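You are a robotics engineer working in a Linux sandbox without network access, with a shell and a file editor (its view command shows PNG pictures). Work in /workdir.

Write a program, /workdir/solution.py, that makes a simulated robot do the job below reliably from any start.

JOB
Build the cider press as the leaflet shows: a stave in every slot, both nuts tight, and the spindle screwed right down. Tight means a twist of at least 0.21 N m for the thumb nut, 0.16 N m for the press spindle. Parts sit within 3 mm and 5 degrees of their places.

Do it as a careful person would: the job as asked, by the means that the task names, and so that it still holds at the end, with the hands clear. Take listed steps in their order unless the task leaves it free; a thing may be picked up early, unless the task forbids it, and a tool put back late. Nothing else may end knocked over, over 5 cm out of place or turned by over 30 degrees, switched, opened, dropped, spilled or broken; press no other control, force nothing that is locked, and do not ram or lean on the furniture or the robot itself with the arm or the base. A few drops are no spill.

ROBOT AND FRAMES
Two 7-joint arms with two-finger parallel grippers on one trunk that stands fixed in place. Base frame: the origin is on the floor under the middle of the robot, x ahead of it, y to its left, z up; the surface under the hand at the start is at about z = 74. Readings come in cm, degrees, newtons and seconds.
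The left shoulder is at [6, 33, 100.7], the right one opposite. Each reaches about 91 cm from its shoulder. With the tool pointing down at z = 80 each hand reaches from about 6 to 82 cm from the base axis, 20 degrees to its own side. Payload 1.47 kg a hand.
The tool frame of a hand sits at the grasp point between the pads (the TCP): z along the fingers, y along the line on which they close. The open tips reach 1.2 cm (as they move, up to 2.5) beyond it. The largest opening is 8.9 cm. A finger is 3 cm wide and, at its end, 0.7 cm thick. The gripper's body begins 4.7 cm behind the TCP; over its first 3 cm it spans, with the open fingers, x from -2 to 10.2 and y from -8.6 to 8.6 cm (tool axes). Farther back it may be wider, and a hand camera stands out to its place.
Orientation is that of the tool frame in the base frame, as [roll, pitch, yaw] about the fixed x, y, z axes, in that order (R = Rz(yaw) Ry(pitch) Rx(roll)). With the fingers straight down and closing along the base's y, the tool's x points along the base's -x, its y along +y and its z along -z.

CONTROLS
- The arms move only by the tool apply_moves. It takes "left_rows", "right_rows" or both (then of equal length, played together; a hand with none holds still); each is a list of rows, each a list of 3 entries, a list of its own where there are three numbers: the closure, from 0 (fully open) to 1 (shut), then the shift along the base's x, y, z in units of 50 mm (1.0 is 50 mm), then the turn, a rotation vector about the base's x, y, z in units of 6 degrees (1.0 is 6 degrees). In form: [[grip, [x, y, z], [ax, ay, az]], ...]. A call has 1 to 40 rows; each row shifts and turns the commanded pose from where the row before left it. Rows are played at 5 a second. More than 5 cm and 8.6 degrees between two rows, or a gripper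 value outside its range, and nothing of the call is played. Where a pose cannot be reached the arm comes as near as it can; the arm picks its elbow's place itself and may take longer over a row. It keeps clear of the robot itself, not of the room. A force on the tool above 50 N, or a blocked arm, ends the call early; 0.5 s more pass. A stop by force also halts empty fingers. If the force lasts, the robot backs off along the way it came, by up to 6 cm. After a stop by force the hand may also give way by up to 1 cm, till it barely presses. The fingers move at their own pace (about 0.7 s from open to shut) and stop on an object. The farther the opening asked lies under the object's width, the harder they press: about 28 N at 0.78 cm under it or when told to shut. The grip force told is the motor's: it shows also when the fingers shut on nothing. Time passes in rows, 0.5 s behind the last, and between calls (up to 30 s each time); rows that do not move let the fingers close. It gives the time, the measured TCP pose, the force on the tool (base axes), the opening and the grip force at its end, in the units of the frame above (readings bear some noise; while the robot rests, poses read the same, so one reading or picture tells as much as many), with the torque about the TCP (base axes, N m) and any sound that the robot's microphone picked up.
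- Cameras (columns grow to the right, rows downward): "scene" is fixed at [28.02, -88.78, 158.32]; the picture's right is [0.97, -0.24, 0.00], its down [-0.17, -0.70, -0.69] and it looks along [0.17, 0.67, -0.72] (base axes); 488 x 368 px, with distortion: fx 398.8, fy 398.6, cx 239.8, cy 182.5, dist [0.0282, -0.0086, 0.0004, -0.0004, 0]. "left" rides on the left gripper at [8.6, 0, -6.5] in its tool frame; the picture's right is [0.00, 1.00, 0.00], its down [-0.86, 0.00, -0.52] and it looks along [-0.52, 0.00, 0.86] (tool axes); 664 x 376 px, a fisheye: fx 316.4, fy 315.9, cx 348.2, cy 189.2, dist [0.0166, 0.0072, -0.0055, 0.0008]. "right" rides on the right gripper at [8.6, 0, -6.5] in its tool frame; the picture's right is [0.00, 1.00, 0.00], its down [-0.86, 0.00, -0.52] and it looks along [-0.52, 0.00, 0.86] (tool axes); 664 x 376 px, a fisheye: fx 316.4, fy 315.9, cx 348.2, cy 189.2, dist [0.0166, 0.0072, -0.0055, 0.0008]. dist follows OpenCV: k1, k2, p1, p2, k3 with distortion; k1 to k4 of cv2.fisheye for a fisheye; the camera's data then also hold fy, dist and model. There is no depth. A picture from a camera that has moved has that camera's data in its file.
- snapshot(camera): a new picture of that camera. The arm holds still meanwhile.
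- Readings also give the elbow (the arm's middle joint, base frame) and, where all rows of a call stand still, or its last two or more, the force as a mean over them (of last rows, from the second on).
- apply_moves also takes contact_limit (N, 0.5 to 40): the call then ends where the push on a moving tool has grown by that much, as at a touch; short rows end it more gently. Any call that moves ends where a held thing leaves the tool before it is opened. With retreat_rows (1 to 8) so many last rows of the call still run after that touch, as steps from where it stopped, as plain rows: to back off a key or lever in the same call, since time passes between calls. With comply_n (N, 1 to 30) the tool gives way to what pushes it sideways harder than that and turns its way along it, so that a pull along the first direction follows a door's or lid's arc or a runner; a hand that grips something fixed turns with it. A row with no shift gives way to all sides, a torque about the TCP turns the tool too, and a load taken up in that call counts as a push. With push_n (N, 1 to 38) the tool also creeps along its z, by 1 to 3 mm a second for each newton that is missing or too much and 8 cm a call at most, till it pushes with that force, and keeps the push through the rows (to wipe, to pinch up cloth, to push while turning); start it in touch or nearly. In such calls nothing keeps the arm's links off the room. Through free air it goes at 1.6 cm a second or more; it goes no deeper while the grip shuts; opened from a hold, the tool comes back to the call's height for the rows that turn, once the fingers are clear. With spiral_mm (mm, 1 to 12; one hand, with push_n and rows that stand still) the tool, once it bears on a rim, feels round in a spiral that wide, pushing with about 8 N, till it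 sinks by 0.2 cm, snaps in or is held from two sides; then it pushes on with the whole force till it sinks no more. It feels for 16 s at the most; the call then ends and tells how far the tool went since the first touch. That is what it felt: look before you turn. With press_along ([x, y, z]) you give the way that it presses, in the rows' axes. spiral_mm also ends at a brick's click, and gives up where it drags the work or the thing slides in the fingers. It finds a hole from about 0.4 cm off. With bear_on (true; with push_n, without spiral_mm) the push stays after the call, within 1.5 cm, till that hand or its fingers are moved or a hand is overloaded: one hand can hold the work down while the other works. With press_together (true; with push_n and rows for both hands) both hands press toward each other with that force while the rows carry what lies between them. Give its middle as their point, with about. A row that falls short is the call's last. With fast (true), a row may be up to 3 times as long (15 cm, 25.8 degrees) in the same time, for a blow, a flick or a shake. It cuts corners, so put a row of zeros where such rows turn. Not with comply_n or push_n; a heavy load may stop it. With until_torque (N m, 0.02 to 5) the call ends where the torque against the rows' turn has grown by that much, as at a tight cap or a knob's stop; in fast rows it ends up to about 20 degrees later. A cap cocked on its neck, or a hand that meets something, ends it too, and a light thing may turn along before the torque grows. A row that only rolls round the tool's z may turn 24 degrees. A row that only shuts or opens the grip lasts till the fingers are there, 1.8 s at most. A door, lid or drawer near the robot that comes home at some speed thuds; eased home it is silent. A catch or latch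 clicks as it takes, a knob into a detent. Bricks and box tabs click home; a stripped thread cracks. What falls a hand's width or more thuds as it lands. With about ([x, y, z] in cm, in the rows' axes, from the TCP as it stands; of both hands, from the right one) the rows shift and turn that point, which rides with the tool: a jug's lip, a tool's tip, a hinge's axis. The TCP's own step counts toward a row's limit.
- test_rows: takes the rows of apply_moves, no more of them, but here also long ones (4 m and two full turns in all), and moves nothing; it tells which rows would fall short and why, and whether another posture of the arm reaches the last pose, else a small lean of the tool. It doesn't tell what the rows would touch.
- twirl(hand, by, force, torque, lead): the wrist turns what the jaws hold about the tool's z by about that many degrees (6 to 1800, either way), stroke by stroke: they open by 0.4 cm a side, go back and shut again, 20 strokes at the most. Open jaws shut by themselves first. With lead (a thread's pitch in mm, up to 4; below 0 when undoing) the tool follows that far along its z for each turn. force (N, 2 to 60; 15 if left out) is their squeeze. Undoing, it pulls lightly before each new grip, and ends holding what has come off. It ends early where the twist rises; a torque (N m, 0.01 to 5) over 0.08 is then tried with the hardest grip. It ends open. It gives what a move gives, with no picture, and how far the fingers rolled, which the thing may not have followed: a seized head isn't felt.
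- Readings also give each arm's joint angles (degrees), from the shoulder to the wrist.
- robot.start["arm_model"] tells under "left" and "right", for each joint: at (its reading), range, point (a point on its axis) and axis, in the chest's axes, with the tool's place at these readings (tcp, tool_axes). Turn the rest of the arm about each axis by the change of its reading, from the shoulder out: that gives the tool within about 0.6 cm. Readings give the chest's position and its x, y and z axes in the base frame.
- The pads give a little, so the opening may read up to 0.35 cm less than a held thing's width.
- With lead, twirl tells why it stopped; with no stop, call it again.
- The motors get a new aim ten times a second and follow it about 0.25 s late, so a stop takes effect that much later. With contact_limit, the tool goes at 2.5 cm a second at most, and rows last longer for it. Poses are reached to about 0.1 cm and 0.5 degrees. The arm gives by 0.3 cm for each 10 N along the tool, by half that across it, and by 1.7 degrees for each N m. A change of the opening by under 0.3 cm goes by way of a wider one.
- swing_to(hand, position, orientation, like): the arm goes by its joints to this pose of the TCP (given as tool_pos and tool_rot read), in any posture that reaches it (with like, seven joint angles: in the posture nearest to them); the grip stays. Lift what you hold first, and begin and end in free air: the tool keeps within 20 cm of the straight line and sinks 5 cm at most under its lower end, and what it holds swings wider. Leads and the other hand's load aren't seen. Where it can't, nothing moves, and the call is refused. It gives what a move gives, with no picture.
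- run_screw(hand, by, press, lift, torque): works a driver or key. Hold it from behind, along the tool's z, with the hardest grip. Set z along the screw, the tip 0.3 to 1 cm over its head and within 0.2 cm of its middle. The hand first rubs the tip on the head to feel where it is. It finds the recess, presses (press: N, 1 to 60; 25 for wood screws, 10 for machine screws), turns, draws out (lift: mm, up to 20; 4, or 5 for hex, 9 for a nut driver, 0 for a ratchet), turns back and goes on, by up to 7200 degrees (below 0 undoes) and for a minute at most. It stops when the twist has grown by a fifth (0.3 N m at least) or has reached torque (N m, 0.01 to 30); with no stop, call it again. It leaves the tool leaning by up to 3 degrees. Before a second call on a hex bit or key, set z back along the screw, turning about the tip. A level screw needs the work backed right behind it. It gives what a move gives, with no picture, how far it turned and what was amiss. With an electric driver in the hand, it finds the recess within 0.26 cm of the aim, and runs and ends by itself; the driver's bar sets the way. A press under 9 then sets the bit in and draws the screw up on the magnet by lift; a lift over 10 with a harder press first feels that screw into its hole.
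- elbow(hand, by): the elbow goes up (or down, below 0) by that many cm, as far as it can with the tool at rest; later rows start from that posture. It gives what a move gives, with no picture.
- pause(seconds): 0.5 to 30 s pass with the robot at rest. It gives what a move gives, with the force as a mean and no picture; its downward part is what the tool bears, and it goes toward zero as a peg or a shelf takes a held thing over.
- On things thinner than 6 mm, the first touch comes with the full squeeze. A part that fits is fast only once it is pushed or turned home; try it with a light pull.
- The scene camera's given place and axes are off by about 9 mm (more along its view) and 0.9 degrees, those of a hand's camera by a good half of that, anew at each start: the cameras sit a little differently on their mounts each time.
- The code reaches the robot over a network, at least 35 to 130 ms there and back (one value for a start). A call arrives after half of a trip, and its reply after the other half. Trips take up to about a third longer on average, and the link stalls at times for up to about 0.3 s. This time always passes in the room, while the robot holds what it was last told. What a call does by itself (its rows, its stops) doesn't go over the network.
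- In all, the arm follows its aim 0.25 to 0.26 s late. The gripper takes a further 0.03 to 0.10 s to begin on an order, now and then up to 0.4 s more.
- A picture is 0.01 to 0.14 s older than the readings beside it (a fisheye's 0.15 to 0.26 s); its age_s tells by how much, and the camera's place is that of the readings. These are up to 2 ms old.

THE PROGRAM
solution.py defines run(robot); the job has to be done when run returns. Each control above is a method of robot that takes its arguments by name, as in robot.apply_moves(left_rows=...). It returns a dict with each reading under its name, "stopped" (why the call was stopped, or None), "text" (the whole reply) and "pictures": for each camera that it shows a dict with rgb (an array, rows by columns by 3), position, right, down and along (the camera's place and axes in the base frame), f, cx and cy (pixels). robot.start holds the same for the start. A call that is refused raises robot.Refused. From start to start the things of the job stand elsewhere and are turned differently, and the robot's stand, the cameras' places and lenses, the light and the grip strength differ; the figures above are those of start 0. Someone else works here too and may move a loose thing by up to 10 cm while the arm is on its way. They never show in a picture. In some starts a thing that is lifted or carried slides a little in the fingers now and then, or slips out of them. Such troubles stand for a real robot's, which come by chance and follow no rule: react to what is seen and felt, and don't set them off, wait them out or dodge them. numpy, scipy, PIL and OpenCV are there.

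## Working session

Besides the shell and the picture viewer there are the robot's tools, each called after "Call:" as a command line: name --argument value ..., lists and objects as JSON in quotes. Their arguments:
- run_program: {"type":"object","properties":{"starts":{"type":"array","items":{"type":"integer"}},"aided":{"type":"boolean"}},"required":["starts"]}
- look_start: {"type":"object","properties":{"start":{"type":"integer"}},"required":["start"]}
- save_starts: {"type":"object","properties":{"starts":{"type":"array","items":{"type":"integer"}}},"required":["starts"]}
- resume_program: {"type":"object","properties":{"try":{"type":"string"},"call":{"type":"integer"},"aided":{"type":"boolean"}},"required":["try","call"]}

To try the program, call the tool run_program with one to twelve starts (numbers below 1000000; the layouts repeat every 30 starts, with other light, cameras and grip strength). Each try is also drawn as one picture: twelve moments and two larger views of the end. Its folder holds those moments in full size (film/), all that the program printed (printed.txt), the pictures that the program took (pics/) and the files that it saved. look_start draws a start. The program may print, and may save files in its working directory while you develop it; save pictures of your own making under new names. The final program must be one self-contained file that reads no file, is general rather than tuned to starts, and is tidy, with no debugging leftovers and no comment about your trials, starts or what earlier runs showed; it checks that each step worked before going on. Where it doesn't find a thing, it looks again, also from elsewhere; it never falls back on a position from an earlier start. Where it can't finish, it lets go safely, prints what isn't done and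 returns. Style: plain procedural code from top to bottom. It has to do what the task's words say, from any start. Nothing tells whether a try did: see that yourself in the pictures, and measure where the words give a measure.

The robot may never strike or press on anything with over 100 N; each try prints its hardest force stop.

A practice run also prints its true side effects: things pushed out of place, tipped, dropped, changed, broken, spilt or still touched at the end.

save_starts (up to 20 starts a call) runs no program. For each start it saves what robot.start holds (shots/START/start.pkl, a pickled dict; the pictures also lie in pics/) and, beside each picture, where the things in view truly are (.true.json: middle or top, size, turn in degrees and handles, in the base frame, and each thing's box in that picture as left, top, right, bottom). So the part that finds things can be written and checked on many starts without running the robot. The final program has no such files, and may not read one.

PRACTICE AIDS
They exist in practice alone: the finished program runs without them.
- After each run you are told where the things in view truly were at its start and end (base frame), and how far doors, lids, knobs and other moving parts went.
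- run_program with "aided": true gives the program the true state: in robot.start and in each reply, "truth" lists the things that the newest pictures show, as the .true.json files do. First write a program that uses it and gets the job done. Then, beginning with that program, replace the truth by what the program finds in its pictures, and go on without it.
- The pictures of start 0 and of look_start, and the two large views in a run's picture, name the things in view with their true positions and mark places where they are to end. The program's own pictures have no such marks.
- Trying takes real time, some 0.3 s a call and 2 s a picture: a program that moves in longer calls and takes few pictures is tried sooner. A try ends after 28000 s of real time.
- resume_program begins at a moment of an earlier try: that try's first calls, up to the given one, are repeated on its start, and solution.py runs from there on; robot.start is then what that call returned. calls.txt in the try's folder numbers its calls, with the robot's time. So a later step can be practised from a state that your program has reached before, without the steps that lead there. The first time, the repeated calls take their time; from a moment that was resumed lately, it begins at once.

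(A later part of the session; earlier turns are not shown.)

View /workdir/view/a.png

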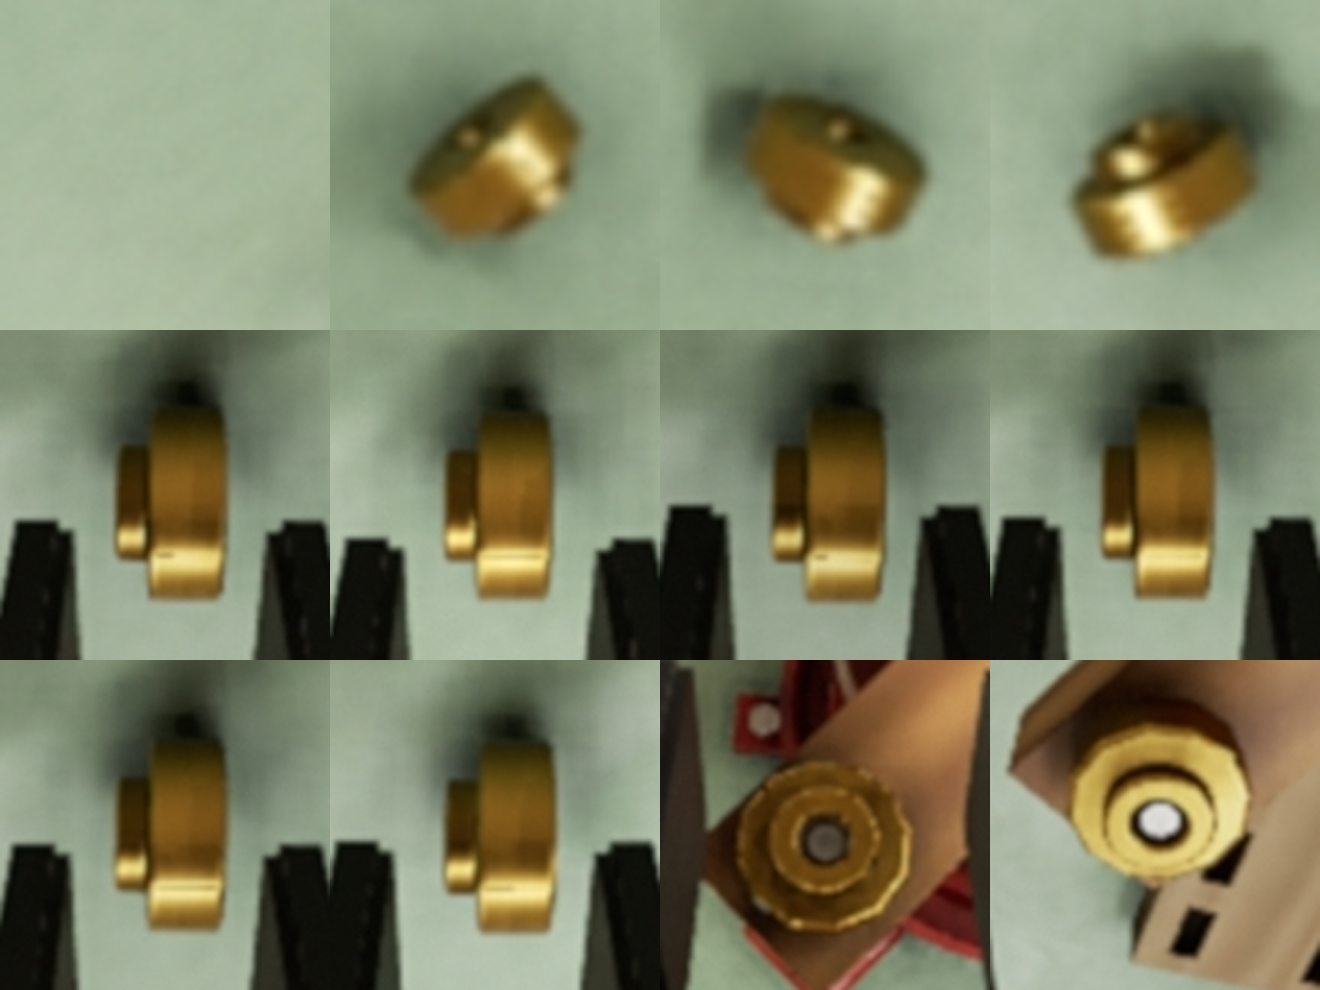

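```bash
cd /workdir && wc -l src/* && cat src/10_head.py src/20_shapes.py src/25_motion.py
```

```text
   39 src/05_dev.txt
   99 src/10_head.py
  187 src/20_shapes.py
  222 src/25_motion.py
  224 src/30_vision.py
   86 src/35_hunt.py
  122 src/40_survey.py
  194 src/50_plan.py
  236 src/60_handle.py
   83 src/90_run.py
 1492 total
"""Builds the cider press of the leaflet with two arms and their hand cameras.

Lengths are in cm and angles in degrees. A pose is a 4 x 4 matrix in the base frame. A part's own frame
has its origin in the middle of its underside, with z along its upright axis.
"""
import contextlib
import functools
import itertools

import cv2
import numpy as np
from scipy import ndimage
from scipy.spatial.transform import Rotation

HANDS = {'left': 1, 'right': -1}
UP = np.array([0., 0., 1.])
TABLE = 74.
FULL_OPEN = 8.9
TRAVEL_MARGIN = 1.3

state = {}


class Trouble(Exception):
    """The work cannot go on; the text says what was seen or felt."""


class Mishap(Trouble):
    """A step did not work, but may be tried again."""


# ---------------------------------------------------------------- poses

def shift(x=0., y=0., z=0.):
    pose = np.eye(4)
    pose[:3, 3] = x, y, z
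    return pose


def turn(x=0., y=0., z=0.):
    """The pose of a rotation vector."""
    pose = np.eye(4)
    pose[:3, :3] = Rotation.from_rotvec([x, y, z], degrees=True).as_matrix()
    return pose


def nudge(six):
    return shift(*six[:3]) @ turn(*six[3:6])


def inv(pose):
    return np.linalg.inv(pose)


def apply(pose, points):
    return np.asarray(points) @ pose[:3, :3].T + pose[:3, 3]


def rotvec(pose):
    return Rotation.from_matrix(pose[:3, :3]).as_rotvec(degrees=True)


def angle_of(pose):
    return np.linalg.norm(rotvec(pose))


def heading(vector):
    return np.degrees(np.arctan2(vector[1], vector[0]))


def pointing_down(yaw, pitch=0.):
    """A tool orientation. At yaw 0 the camera is on the robot's side; a negative pitch raises it."""
    return turn(z=yaw) @ turn(y=-pitch) @ np.diag([-1., 1., -1., 1.])


def lean_and_yaw(tool):
    """Splits a tool orientation into a lean from the vertical (a rotation vector) and a yaw."""
    axis = np.cross(-UP, tool[:3, 2])
    size = np.linalg.norm(axis)
    lean = axis / max(size, 1e-9) * np.degrees(np.arctan2(size, -tool[2, 2]))
    return lean, heading((turn(*-lean) @ tool)[:, 1]) - 90


def shoulder(hand):
    return np.array([6., 33. * HANDS[hand], 100.7])


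def wrist_roll(hand, tool):
    """The tool's yaw from the arm's direction, 0 to 360: about the last joint's angle plus 180."""
    return HANDS[hand] * (lean_and_yaw(tool)[1] - heading(tool[:3, 3] - shoulder(hand))) % 360


def spare_reach(hand, tool):
    """How far the pose lies inside the arm's reach; negative if it is too far out or too close."""
    wrist = tool[:3, 3] - 24.7 * tool[:3, 2] - shoulder(hand)
    along = wrist @ tool[:3, 2]
    span = np.hypot(np.sqrt(max(wrist @ wrist - along ** 2, 0.)) - 7.6, along)
    return min(64.2 - span, span - 23.)


# ---------------------------------------------------------------- shapes

def disc(radius, low, high, bore=0., lobes=0., at=(0., 0.), bevel=(0., 0.)):
    """An upright cylinder, bevelled below and above. A solid of no height is only an outline, such as a hole's."""
    return dict(radius=radius, bore=bore, lobes=lobes, low=low, high=high, pose=shift(*at), bevel=bevel)


def block(half_x, half_y, low, high, at=(0., 0.), yaw=0.):
    return dict(half=np.array([half_x, half_y]), low=low, high=high, pose=turn(z=yaw) @ shift(*at), bevel=(0., 0.))


def rim(solid, radius, spacing):
    """Points round a solid's plan, and the outward normals there."""
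    if 'half' in solid:
        points, normals = [], []
        for normal in np.array([[1., 0], [0, 1], [-1, 0], [0, -1]]):
            side = normal[::-1] * solid['half']
            count = max(2, int(2 * np.abs(side).sum() / spacing))
            points += [normal * solid['half'] + side * t for t in np.arange(1 - count, count, 2) / (count + .5)]
            normals += [normal] * count
    else:
        angle = np.linspace(0, 2 * np.pi, max(12, int(2 * np.pi * radius / spacing)), endpoint=False)
        out = np.c_[np.cos(angle), np.sin(angle)]
        points = out * (radius + solid['lobes'] * np.cos(6 * angle))[:, None]
        normals = points + out[:, ::-1] * [-1, 1] * (6 * solid['lobes'] * np.sin(6 * angle))[:, None]
        normals /= np.linalg.norm(normals, axis=1)[:, None]
    return np.pad(points, ((0, 0), (0, 1))), np.pad(normals, ((0, 0), (0, 1)))


def edges_of(solid, spacing):
    """Rows of point, direction and the normals of the two faces that meet there."""
    rows = []
    flat = solid['low'] == solid['high']
    face = -UP if flat and solid['low'] == 0 else UP
    under, over = solid['bevel']
    for point, normal in zip(*rim(solid, solid.get('radius'), spacing)):
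        along = np.cross(UP, normal)
        rows.append([point + UP * solid['high'] - over * (UP + normal), along, face, face if flat else normal])
        if not flat:
            rows.append([point + UP * solid['low'] + under * (UP - normal), along, -UP, normal])
    if solid.get('bore'):
        for point, normal in zip(*rim(solid, solid['bore'], spacing)):
            for z, end in (solid['high'], UP), (solid['low'], -UP):
                rows.append([point + UP * z, np.cross(UP, normal), end, end])
    if 'half' in solid:
        for z in np.arange(solid['low'] + spacing, solid['high'] - spacing / 2, 2 * spacing):
            for x, y in (1, 1), (1, -1), (-1, 1), (-1, -1):
                rows.append([[*(solid['half'] * [x, y]), z], UP, [x, 0, 0], [0, y, 0]])
    rows = np.array(rows) @ solid['pose'][:3, :3].T
    rows[:, 0] += solid['pose'][:3, 3]
    return rows


def inside(solid, points):
    local = apply(inv(solid['pose']), points)
    level = (local[..., 2] > solid['low']) & (local[..., 2] < solid['high'])
    if 'half' in solid:
        return level & (np.abs(local[..., :2]) < solid['half']).all(-1)
    radius = np.hypot(local[..., 0], local[..., 1])
    return level & (radius < solid['radius'] - solid['lobes']) & (radius >= solid['bore'])


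def cloud(solid, spacing):
    """Points all through a solid, its edges included."""
    half = solid['half'] if 'half' in solid else [solid['radius'] + solid['lobes']] * 2
    spans = (-half[0], half[0]), (-half[1], half[1]), (solid['low'], solid['high'])
    fewest = (2, 2, 2) if 'half' in solid else (7, 7, 2)
    axes = [np.linspace(a, b, int(np.clip((b - a) / spacing + 2, least, 20))) for (a, b), least in zip(spans, fewest)]
    points = np.stack(np.meshgrid(*axes), -1).reshape(-1, 3)
    if 'radius' in solid:
        radius = np.maximum(np.hypot(points[:, 0], points[:, 1]), 1e-9)
        points[:, :2] *= (np.minimum(radius, half[0]) / radius)[:, None]
    return apply(solid['pose'], points)


def shape(solids, period, tint, spacing=.4, bulk=()):
    """period: the turn after which the thing looks the same (0 if it is round); bulk: solids with no clear edges."""
    edges = np.concatenate([edges_of(solid, spacing) for solid in solids])
    solids = [solid for solid in (*solids, *bulk) if solid['high'] > solid['low']]
    faces = []
    for solid in solids:
        ring = .6 * rim(solid, (solid.get('radius', 0) + solid.get('bore', 0)) / 1.2, 4 * spacing)[0]
        faces.append(apply(solid['pose'], ring + UP * solid['high']))
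    widest = max(solids, key=lambda solid: solid.get('radius') or solid['half'].max())
    return dict(solids=solids, edges=edges, faces=np.concatenate(faces), period=period, tint=tint, spacing=spacing,
                clouds=[cloud(solid, 1.3) for solid in solids], middle=UP * (widest['low'] + widest['high']) / 2)


def upper_part(model, low):
    """The model with only those edges and outlines that lie above low."""
    return dict(model, edges=model['edges'][model['edges'][:, 0, 2] > low],
                solids=[solid for solid in model['solids'] if solid['high'] > low])


def middle_of(thing):
    return apply(thing['pose'], thing['model']['middle'])


def upside_down(model):
    return shift(*model['middle']) @ turn(x=180) @ shift(*-model['middle'])


def occupied(points, things):
    """Which of the points lie inside one of the things."""
    taken = np.zeros(points.shape[:-1], bool)
    for thing in things:
        local = apply(inv(thing['pose']), points)
        for solid in thing['model']['solids']:
            taken |= inside(solid, local)
    return taken


def rack_shape(full):
    """A rack with a stave standing at each of the given places."""
    solids = [block(6.3, 4.8, 0, 2.42)]
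    for at in RACK_PLACES:
        solids.append(block(1.18, .48, 2.42, 10.6, at) if at in full else block(1.3, .6, 2.42, 2.42, at))
    return shape(solids, 180 if len(full) in (0, 6) else 360, 'wood', .7)


def leaflet_shape():
    """It is found by the foot of its sloping sheet; as an obstacle it is a flight of steps."""
    foot = shape([dict(block(5., 21., -.1, 0), pose=turn(y=-61) @ shift(5.))], 120, 'white', 1.)
    steps = [block(13 - 1.2 * k, 21.3, 0, 4.45 * (k + 1), (13 + 1.2 * k, 0)) for k in range(6)]
    return dict(foot, edges=foot['edges'][foot['edges'][:, 0, 2] < 8], clouds=[cloud(step, 30.) for step in steps])


def fingertip(width):
    """How far the tips reach beyond the TCP at this opening."""
    return np.sqrt(5.5 ** 2 - (width / 2 - .9) ** 2) - 3


def finger_solids(width):
    tip = fingertip(width)
    return [block(1.5, thick / 2, low, high, (0, side * (width + thick) / 2))
            for side in (-1, 1) for thick, low, high in ((.7, tip - 1, tip), (1.3, -2, tip - 1))]


def knuckle_solids(width):
    return [block(.8, .5, -6, -1.9 - .65 * step, (0, side * min(width / 2 + 1.8 + .95 * step, 8.1)))
            for side in (-1, 1) for step in range(4)]


HAND_BODY = [block(2.3, 5.2, -8.5, -4.7), block(3.7, 5.2, -15, -8.5), block(1.3, 1.7, -15, -8.5, (-4.3, 0)),
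             block(4.4, 2., -10, -6., (6.8, 0)), disc(5.5, -28, -15)]
CAMERA_MOUNT = shift(8.6, 0, -6.5) @ turn(z=90) @ turn(x=-31.13)
DECK = 4.8
POST = 10.4
STUD_TOP = 18.6
RACK_PLACES = [(x, y) for y in (-2.9, 2.9) for x in (-4., 0., 4.)]
SLOTS = [block(.52, 1.22, DECK, DECK, (6, 0), 30 * k) for k in range(12)]
POSTS = [disc(radius, low, high, at=(0, side * POST))
         for side in (-1, 1) for radius, low, high in ((.8, 3, 15), (.39, 15, STUD_TOP))]
CASTING = [disc(8.5, 0, DECK - .05), block(1.9, 12., 0, 2.5), block(12.5, .8, 0, 3.5)]
CASTING += [block(10.5, 1., 0, 1.5, yaw=yaw) for yaw in (-37, 37)]
# Limits of log(red / green), log(green / blue) and log(green), each less the table's.
TINTS = {
    'table': ((-.1, -.15, -1), (.07, .15, .8)),
    'red': ((.4, -.3, -3), (3, .4, .3)),
    'wood': ((.17, -.02, -1.8), (.9, .9, .5)),
    'brown': ((.2, -.1, -2.5), (.9, .6, -.25)),
    'black': ((-.15, -.4, -4), (.35, .15, -.5)),
    'brass': ((.1, .25, -1.6), (.9, 3, .6)),
    'white': ((.05, -.25, -.5), (.35, .05, .7)),
}
SHAPES = {
    'deck': shape(SLOTS, 30, 'red', .5, CASTING[:1]),
    'base': shape(SLOTS + POSTS, 180, 'red', .5, CASTING),
    'leaflet': leaflet_shape(),
    'plate': shape([disc(5.21, 0, 1.43, bevel=(.18, 0)), disc(.78, 1.43, 6.1, bevel=(0, .07))], 0, 'wood'),
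    'spacer': shape([disc(2.41, 0, 3.02, bore=.86, bevel=(.08, .04))], 0, 'brown', .3),
    'thrust block': shape([disc(1.86, 0, 2.71, bevel=(.06, .02)), disc(.9, 0, 0)], 0, 'black', .3),
    'stave': shape([block(1.18, .48, 0, 9.6)], 180, 'wood', .22),
    'hoop': shape([disc(7.2, 0, 2.05, bore=5.6)], 0, 'red', .7),
    'beam': shape([block(12.2, 1.8, 0, 2.22), disc(1.6, 2.22, 2.6, bore=.74), disc(.74, 0, 0)]
                  + [disc(.455, z, z, at=(x, 0)) for x in (-POST, POST) for z in (0, 2.22)], 180, 'wood', .6),
    'nut': shape([disc(1.48, 0, 1.6, bore=.39, bevel=(.17, .03))], 0, 'brass', .25),
    'spindle': shape([disc(.55, .2, 5.), disc(1.27, 5., 6.37), disc(2.45, 6.37, 7.7, lobes=.24, bevel=(.06, .05))],
                     60, 'red', .3),
    'rack': rack_shape(RACK_PLACES),
    'arm base': shape([disc(9., 0, 38)], 0, 'white', 3.),
    'holder': shape([block(3.48, 3.48, 0, 4.62), block(.78, .78, 4.62, 4.62)], 90, 'wood', .6),
}

# What is seen of a part from above once it is in the press.
IN_PRESS = dict(SHAPES, stave=upper_part(SHAPES['stave'], 8.6), spindle=upper_part(SHAPES['spindle'], 6.4))

# ---------------------------------------------------------------- room to move

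def height_map(margin, without=()):
    """The height of whatever stands on the table, grown by margin, in cells of a millimetre."""
    heights = np.full((1500, 2000), TABLE, np.float32)
    clouds = [apply(thing['pose'], points) for thing in state['things']
              if not any(thing is other for other in without) for points in thing['model']['clouds']]
    for points in sorted(clouds, key=lambda points: points[:, 2].max()):
        outline = cv2.convexHull(np.round(points[:, 1::-1] * 10 + [1000, 100]).astype(np.int32))
        top = float(points[:, 2].max() + margin)
        cv2.fillConvexPoly(heights, outline, top)
        cv2.polylines(heights, [outline], True, top, max(1, int(20 * margin)))
    return heights


def map_cells(points):
    return tuple(np.clip(points[..., :2] * 10 + [100.5, 1000.5], 0, [1499, 1999]).astype(int).T)


def lift_needed(heights, pose, points):
    """How far points that ride with the pose must rise to be above the map; below 0 if they are."""
    points = apply(pose, points)
    return (heights[map_cells(points)] - points[:, 2]).max()


@functools.lru_cache(64)
def hand_points(*widths):
    """Points of the fingers and of the rest of the hand at these openings, in the tool frame."""
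    fingers = [cloud(solid, .4) for width in widths for solid in finger_solids(width)]
    knuckles = [cloud(solid, 1.) for width in widths for solid in knuckle_solids(width)]
    return np.concatenate(fingers), np.concatenate(knuckles + [cloud(solid, 1.4) for solid in HAND_BODY])


def load_points(part):
    return apply(part['grip'], np.concatenate(part['model']['clouds']))


def forearm_points(hand, tool):
    """Points under the wrist and the forearm at their lowest, in the tool frame."""
    home = apply(inv(tool), shoulder(hand))
    wrist = np.r_[7.6 * home[:2] / np.hypot(*home[:2]), -24.7]
    elbow = (home + wrist) / 2 + tool[2, :3] * (np.sqrt(max(65 ** 2 - ((home - wrist) ** 2).sum(), 0)) / 2 - 5)
    line = wrist + np.linspace(0, .7, 12)[:, None] * (elbow - wrist)
    under = [turn(z=yaw)[:3, 0] * out - UP * drop for yaw in range(0, 360, 60) for out, drop in ((2.5, 6), (5.5, 3))]
    return (line[:, None] + np.array(under) @ tool[:3, :3]).reshape(-1, 3)


def sweep(hand, start, end, roll):
    """Poses from start to end, turning the way that the wrist's range allows; roll is the wrist's at the start."""
    side = HANDS[hand]
    (lean, yaw), end_lean = lean_and_yaw(start), lean_and_yaw(end)[0]
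    yaw += side * 360 * round((roll - side * (yaw - heading(start[:3, 3] - shoulder(hand)))) / 360)
    end_yaw = heading(end[:3, 3] - shoulder(hand)) + side * wrist_roll(hand, end)
    turning = np.hypot(end_yaw - yaw, np.linalg.norm(end_lean - lean))
    count = int(max(np.linalg.norm((end - start)[:3, 3]) / 1.3, turning / 4)) + 2
    return [shift(*(start + (end - start) * t)[:3, 3]) @ turn(*(lean + (end_lean - lean) * t))
            @ pointing_down(yaw + (end_yaw - yaw) * t) for t in np.linspace(0, 1, count)]


def sweeps(hand, start, end, roll):
    """The direct sweep, then some that bend aside over the table, and last one that leads by the middle."""
    direct = sweep(hand, start, end, roll)
    yield direct
    bends = []
    for distance, yaw in itertools.product((8, 16, 26), range(0, 360, 30)):
        place = start[:3, 3] + distance * turn(z=yaw)[:3, 0]
        pose = direct[int(len(direct) * distance / (distance + np.linalg.norm(end[:3, 3] - place) + 1e-6))]
        swing = heading(place - shoulder(hand)) - heading(pose[:3, 3] - shoulder(hand))
        if on_table(place, 3.):
            bends.append(shift(*place[:2], pose[2, 3]) @ turn(z=swing) @ shift(*-pose[:3, 3]) @ pose)
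    for bend in bends + [shift(48, 22 * HANDS[hand], 100) @ pointing_down(180)]:
        yield sweep(hand, start, bend, roll) + sweep(hand, bend, end, wrist_roll(hand, bend))[1:]


def on_table(place, margin):
    """Whether a place lies within the part of the table on which the things stood."""
    low, high = state['table']
    return (place[:2] > low + margin).all() and (place[:2] < high - margin).all()


def arch(hand, poses, heights, points):
    """The poses raised to the lowest arch that clears the map, or None if that is out of reach."""
    levels = [pose[2, 3] + max(lift_needed(heights, pose, np.r_[points, forearm_points(hand, pose)]), 0)
              for pose in poses]
    levels = ndimage.maximum_filter1d(levels, 5)
    levels = np.minimum(np.maximum.accumulate(levels), np.maximum.accumulate(levels[::-1])[::-1])
    raised = [shift(z=level - pose[2, 3]) @ pose for level, pose in zip(levels, poses)]
    return raised if min(spare_reach(hand, pose) for pose in raised) > -.5 else None


def route(hand, target):
    """Poses that lead to the target, or to the lowest clear pose above it.

    A load is carried low, round things rather than over them where that is not much farther.
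    """
    held, start = state['held'].get(hand), tool_pose(hand)
    points = np.concatenate([*hand_points(opening(hand)), *([load_points(held)] if held else [])])
    heights = np.maximum(height_map(TRAVEL_MARGIN, without=[held]), TABLE + 2)
    floor = min(start[2, 3], target[2, 3])
    least, best = np.inf, None
    for poses in sweeps(hand, start, target, state['now'][hand + '_joint angles'][6] + 180):
        poses = arch(hand, [shift(z=floor - pose[2, 3]) @ pose for pose in poses] if held else poses, heights, points)
        if poses:
            places = np.array(poses)[:, :3, 3]
            cost = np.linalg.norm(np.diff(places[:, :2], axis=0), axis=1) @ (places[1:, 2] - floor + 3)
            if cost < least:
                least, best = cost, poses
            if not held:
                break
    if not best:
        raise Mishap('there is no clear way for the %s hand' % hand)
    end = shift(z=max(lift_needed(heights, target, np.r_[points, forearm_points(hand, target)]), 0)) @ target
    return best[:-1:2] + [best[-1], end]


# ---------------------------------------------------------------- moving

def call(name, **arguments):
    """Calls the robot, keeps its readings and follows what the hands hold."""
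    try:
        reply = getattr(state['robot'], name)(**arguments)
    except state['robot'].Refused as refusal:
        raise Mishap('the robot refused: %s' % refusal)
    state['now'].update(reply)
    for hand, part in list(state['held'].items()):
        part['pose'] = tool_pose(hand) @ part['grip']
        if opening(hand) < .5:
            del state['held'][hand]
            raise Mishap('the %s has slipped out of the fingers' % part['kind'])
    return reply


def tool_pose(hand):
    pose = shift(*state['now'][hand + '_tool_pos'])
    pose[:3, :3] = Rotation.from_euler('xyz', state['now'][hand + '_tool_rot'], degrees=True).as_matrix()
    return pose


def opening(hand):
    return state['now'][hand + '_gripper_width']


def still_rows(hand, count):
    return {hand + '_rows': [[state['closure'][hand], [0, 0, 0], [0, 0, 0]]] * count}


def set_fingers(hand, width):
    state['closure'][hand] = float(np.clip(1 - width / FULL_OPEN, 0, 1))
    call('apply_moves', **still_rows(hand, 3))


def move(hand, poses, step=1., rest=0, **options):
    """Takes the tool through the poses, step cm a row at most; gives the reason if it was stopped.

    Rows count from the commanded pose, which the tool meets only roughly. So that pose is kept track of, and
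    pulled part of the way to each reading.
    """
    rows, last = [], state['aim'].pop(hand, tool_pose(hand))
    for pose in poses:
        way, angle = (pose - last)[:3, 3], rotvec(pose @ inv(last))
        count = int(max(np.linalg.norm(way) / step, np.linalg.norm(angle) / 8.2)) + 1
        rows += [[state['closure'][hand], list(way / count / 5), list(angle / count / 6)]] * count
        last = pose
    rows += still_rows(hand, rest)[hand + '_rows']
    for first in range(0, len(rows), 40):
        stopped = call('apply_moves', **{hand + '_rows': rows[first:first + 40]}, **options)['stopped']
        if stopped:
            dev_note('stopped', stopped[:300] if 'as was asked' not in stopped else '')  # DEV
            return stopped
    error = inv(last) @ tool_pose(hand)
    if np.linalg.norm(error[:3, 3]) < .4:
        state['aim'][hand] = last @ nudge(.3 * np.r_[error[:3, 3], rotvec(error)])
    return None


def rise(hand, height, **options):
    return move(hand, [shift(z=height) @ state['aim'].get(hand, tool_pose(hand))], **options)


def feel(name, hand, **arguments):
    """A call in which the robot chooses the tool's way itself."""
    state['aim'].pop(hand, None)
    return call(name, **arguments, **(dict(hand=hand) if name == 'twirl' else still_rows(hand, 5)))


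def travel(hand, target):
    poses, loaded = route(hand, target), hand in state['held']
    stopped = poses[0][2, 3] > tool_pose(hand)[2, 3] + .3 and move(hand, poses[:1], step=1. if loaded else 2.)
    stopped = stopped or move(hand, poses[1:-1], step=2.7) or move(hand, poses[-1:], step=2., rest=3)
    if stopped:
        raise Mishap('the %s hand was stopped on its way: %s' % (hand, stopped))
    error = inv(poses[-1]) @ tool_pose(hand)
    dev_note('joints', hand, state['now'][hand + '_joint angles'])  # DEV
    if np.linalg.norm(error[:3, 3]) > 1.5 or angle_of(error) > 5:
        dev_note('short', dev_six(poses[-1]), dev_six(error), state['now'][hand + '_joint angles'], [l for l in state['now']['text'].splitlines() if 'reach' in l])  # DEV
        raise Mishap('the %s hand fell short of its aim' % hand)


def park(hand):
    """Takes the hand aside, and the arm back into the plain posture, out of which it drifts as it works."""
    dev_note('park', hand, state['now'][hand + '_joint angles'])  # DEV
    pose = shift(55, 56 * HANDS[hand], 112) @ pointing_down(205 * HANDS[hand])
    try:
        travel(hand, pose)
    except Mishap:
        if np.linalg.norm((tool_pose(hand) - pose)[:3, 3]) > 12:
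            raise
    state['aim'].pop(hand, None)
    state['out'].discard(hand)
    call('swing_to', hand=hand, position=pose[:3, 3].tolist(), like=[-25, 14, 0, 74, 0, 92, 0],
         orientation=Rotation.from_matrix(pose[:3, :3]).as_euler('xyz', degrees=True).tolist())
    dev_note('   parked', state['now'][hand + '_joint angles'])  # DEV


def use(hand):
    """Clears the table of the other hand. An upper arm that has twisted would lose reach, so it is set right."""
    for other in state['out'] - {hand}:
        park(other)
    if abs(state['now'][hand + '_joint angles'][2]) > 35:
        park(hand)
    state['out'].add(hand)
```

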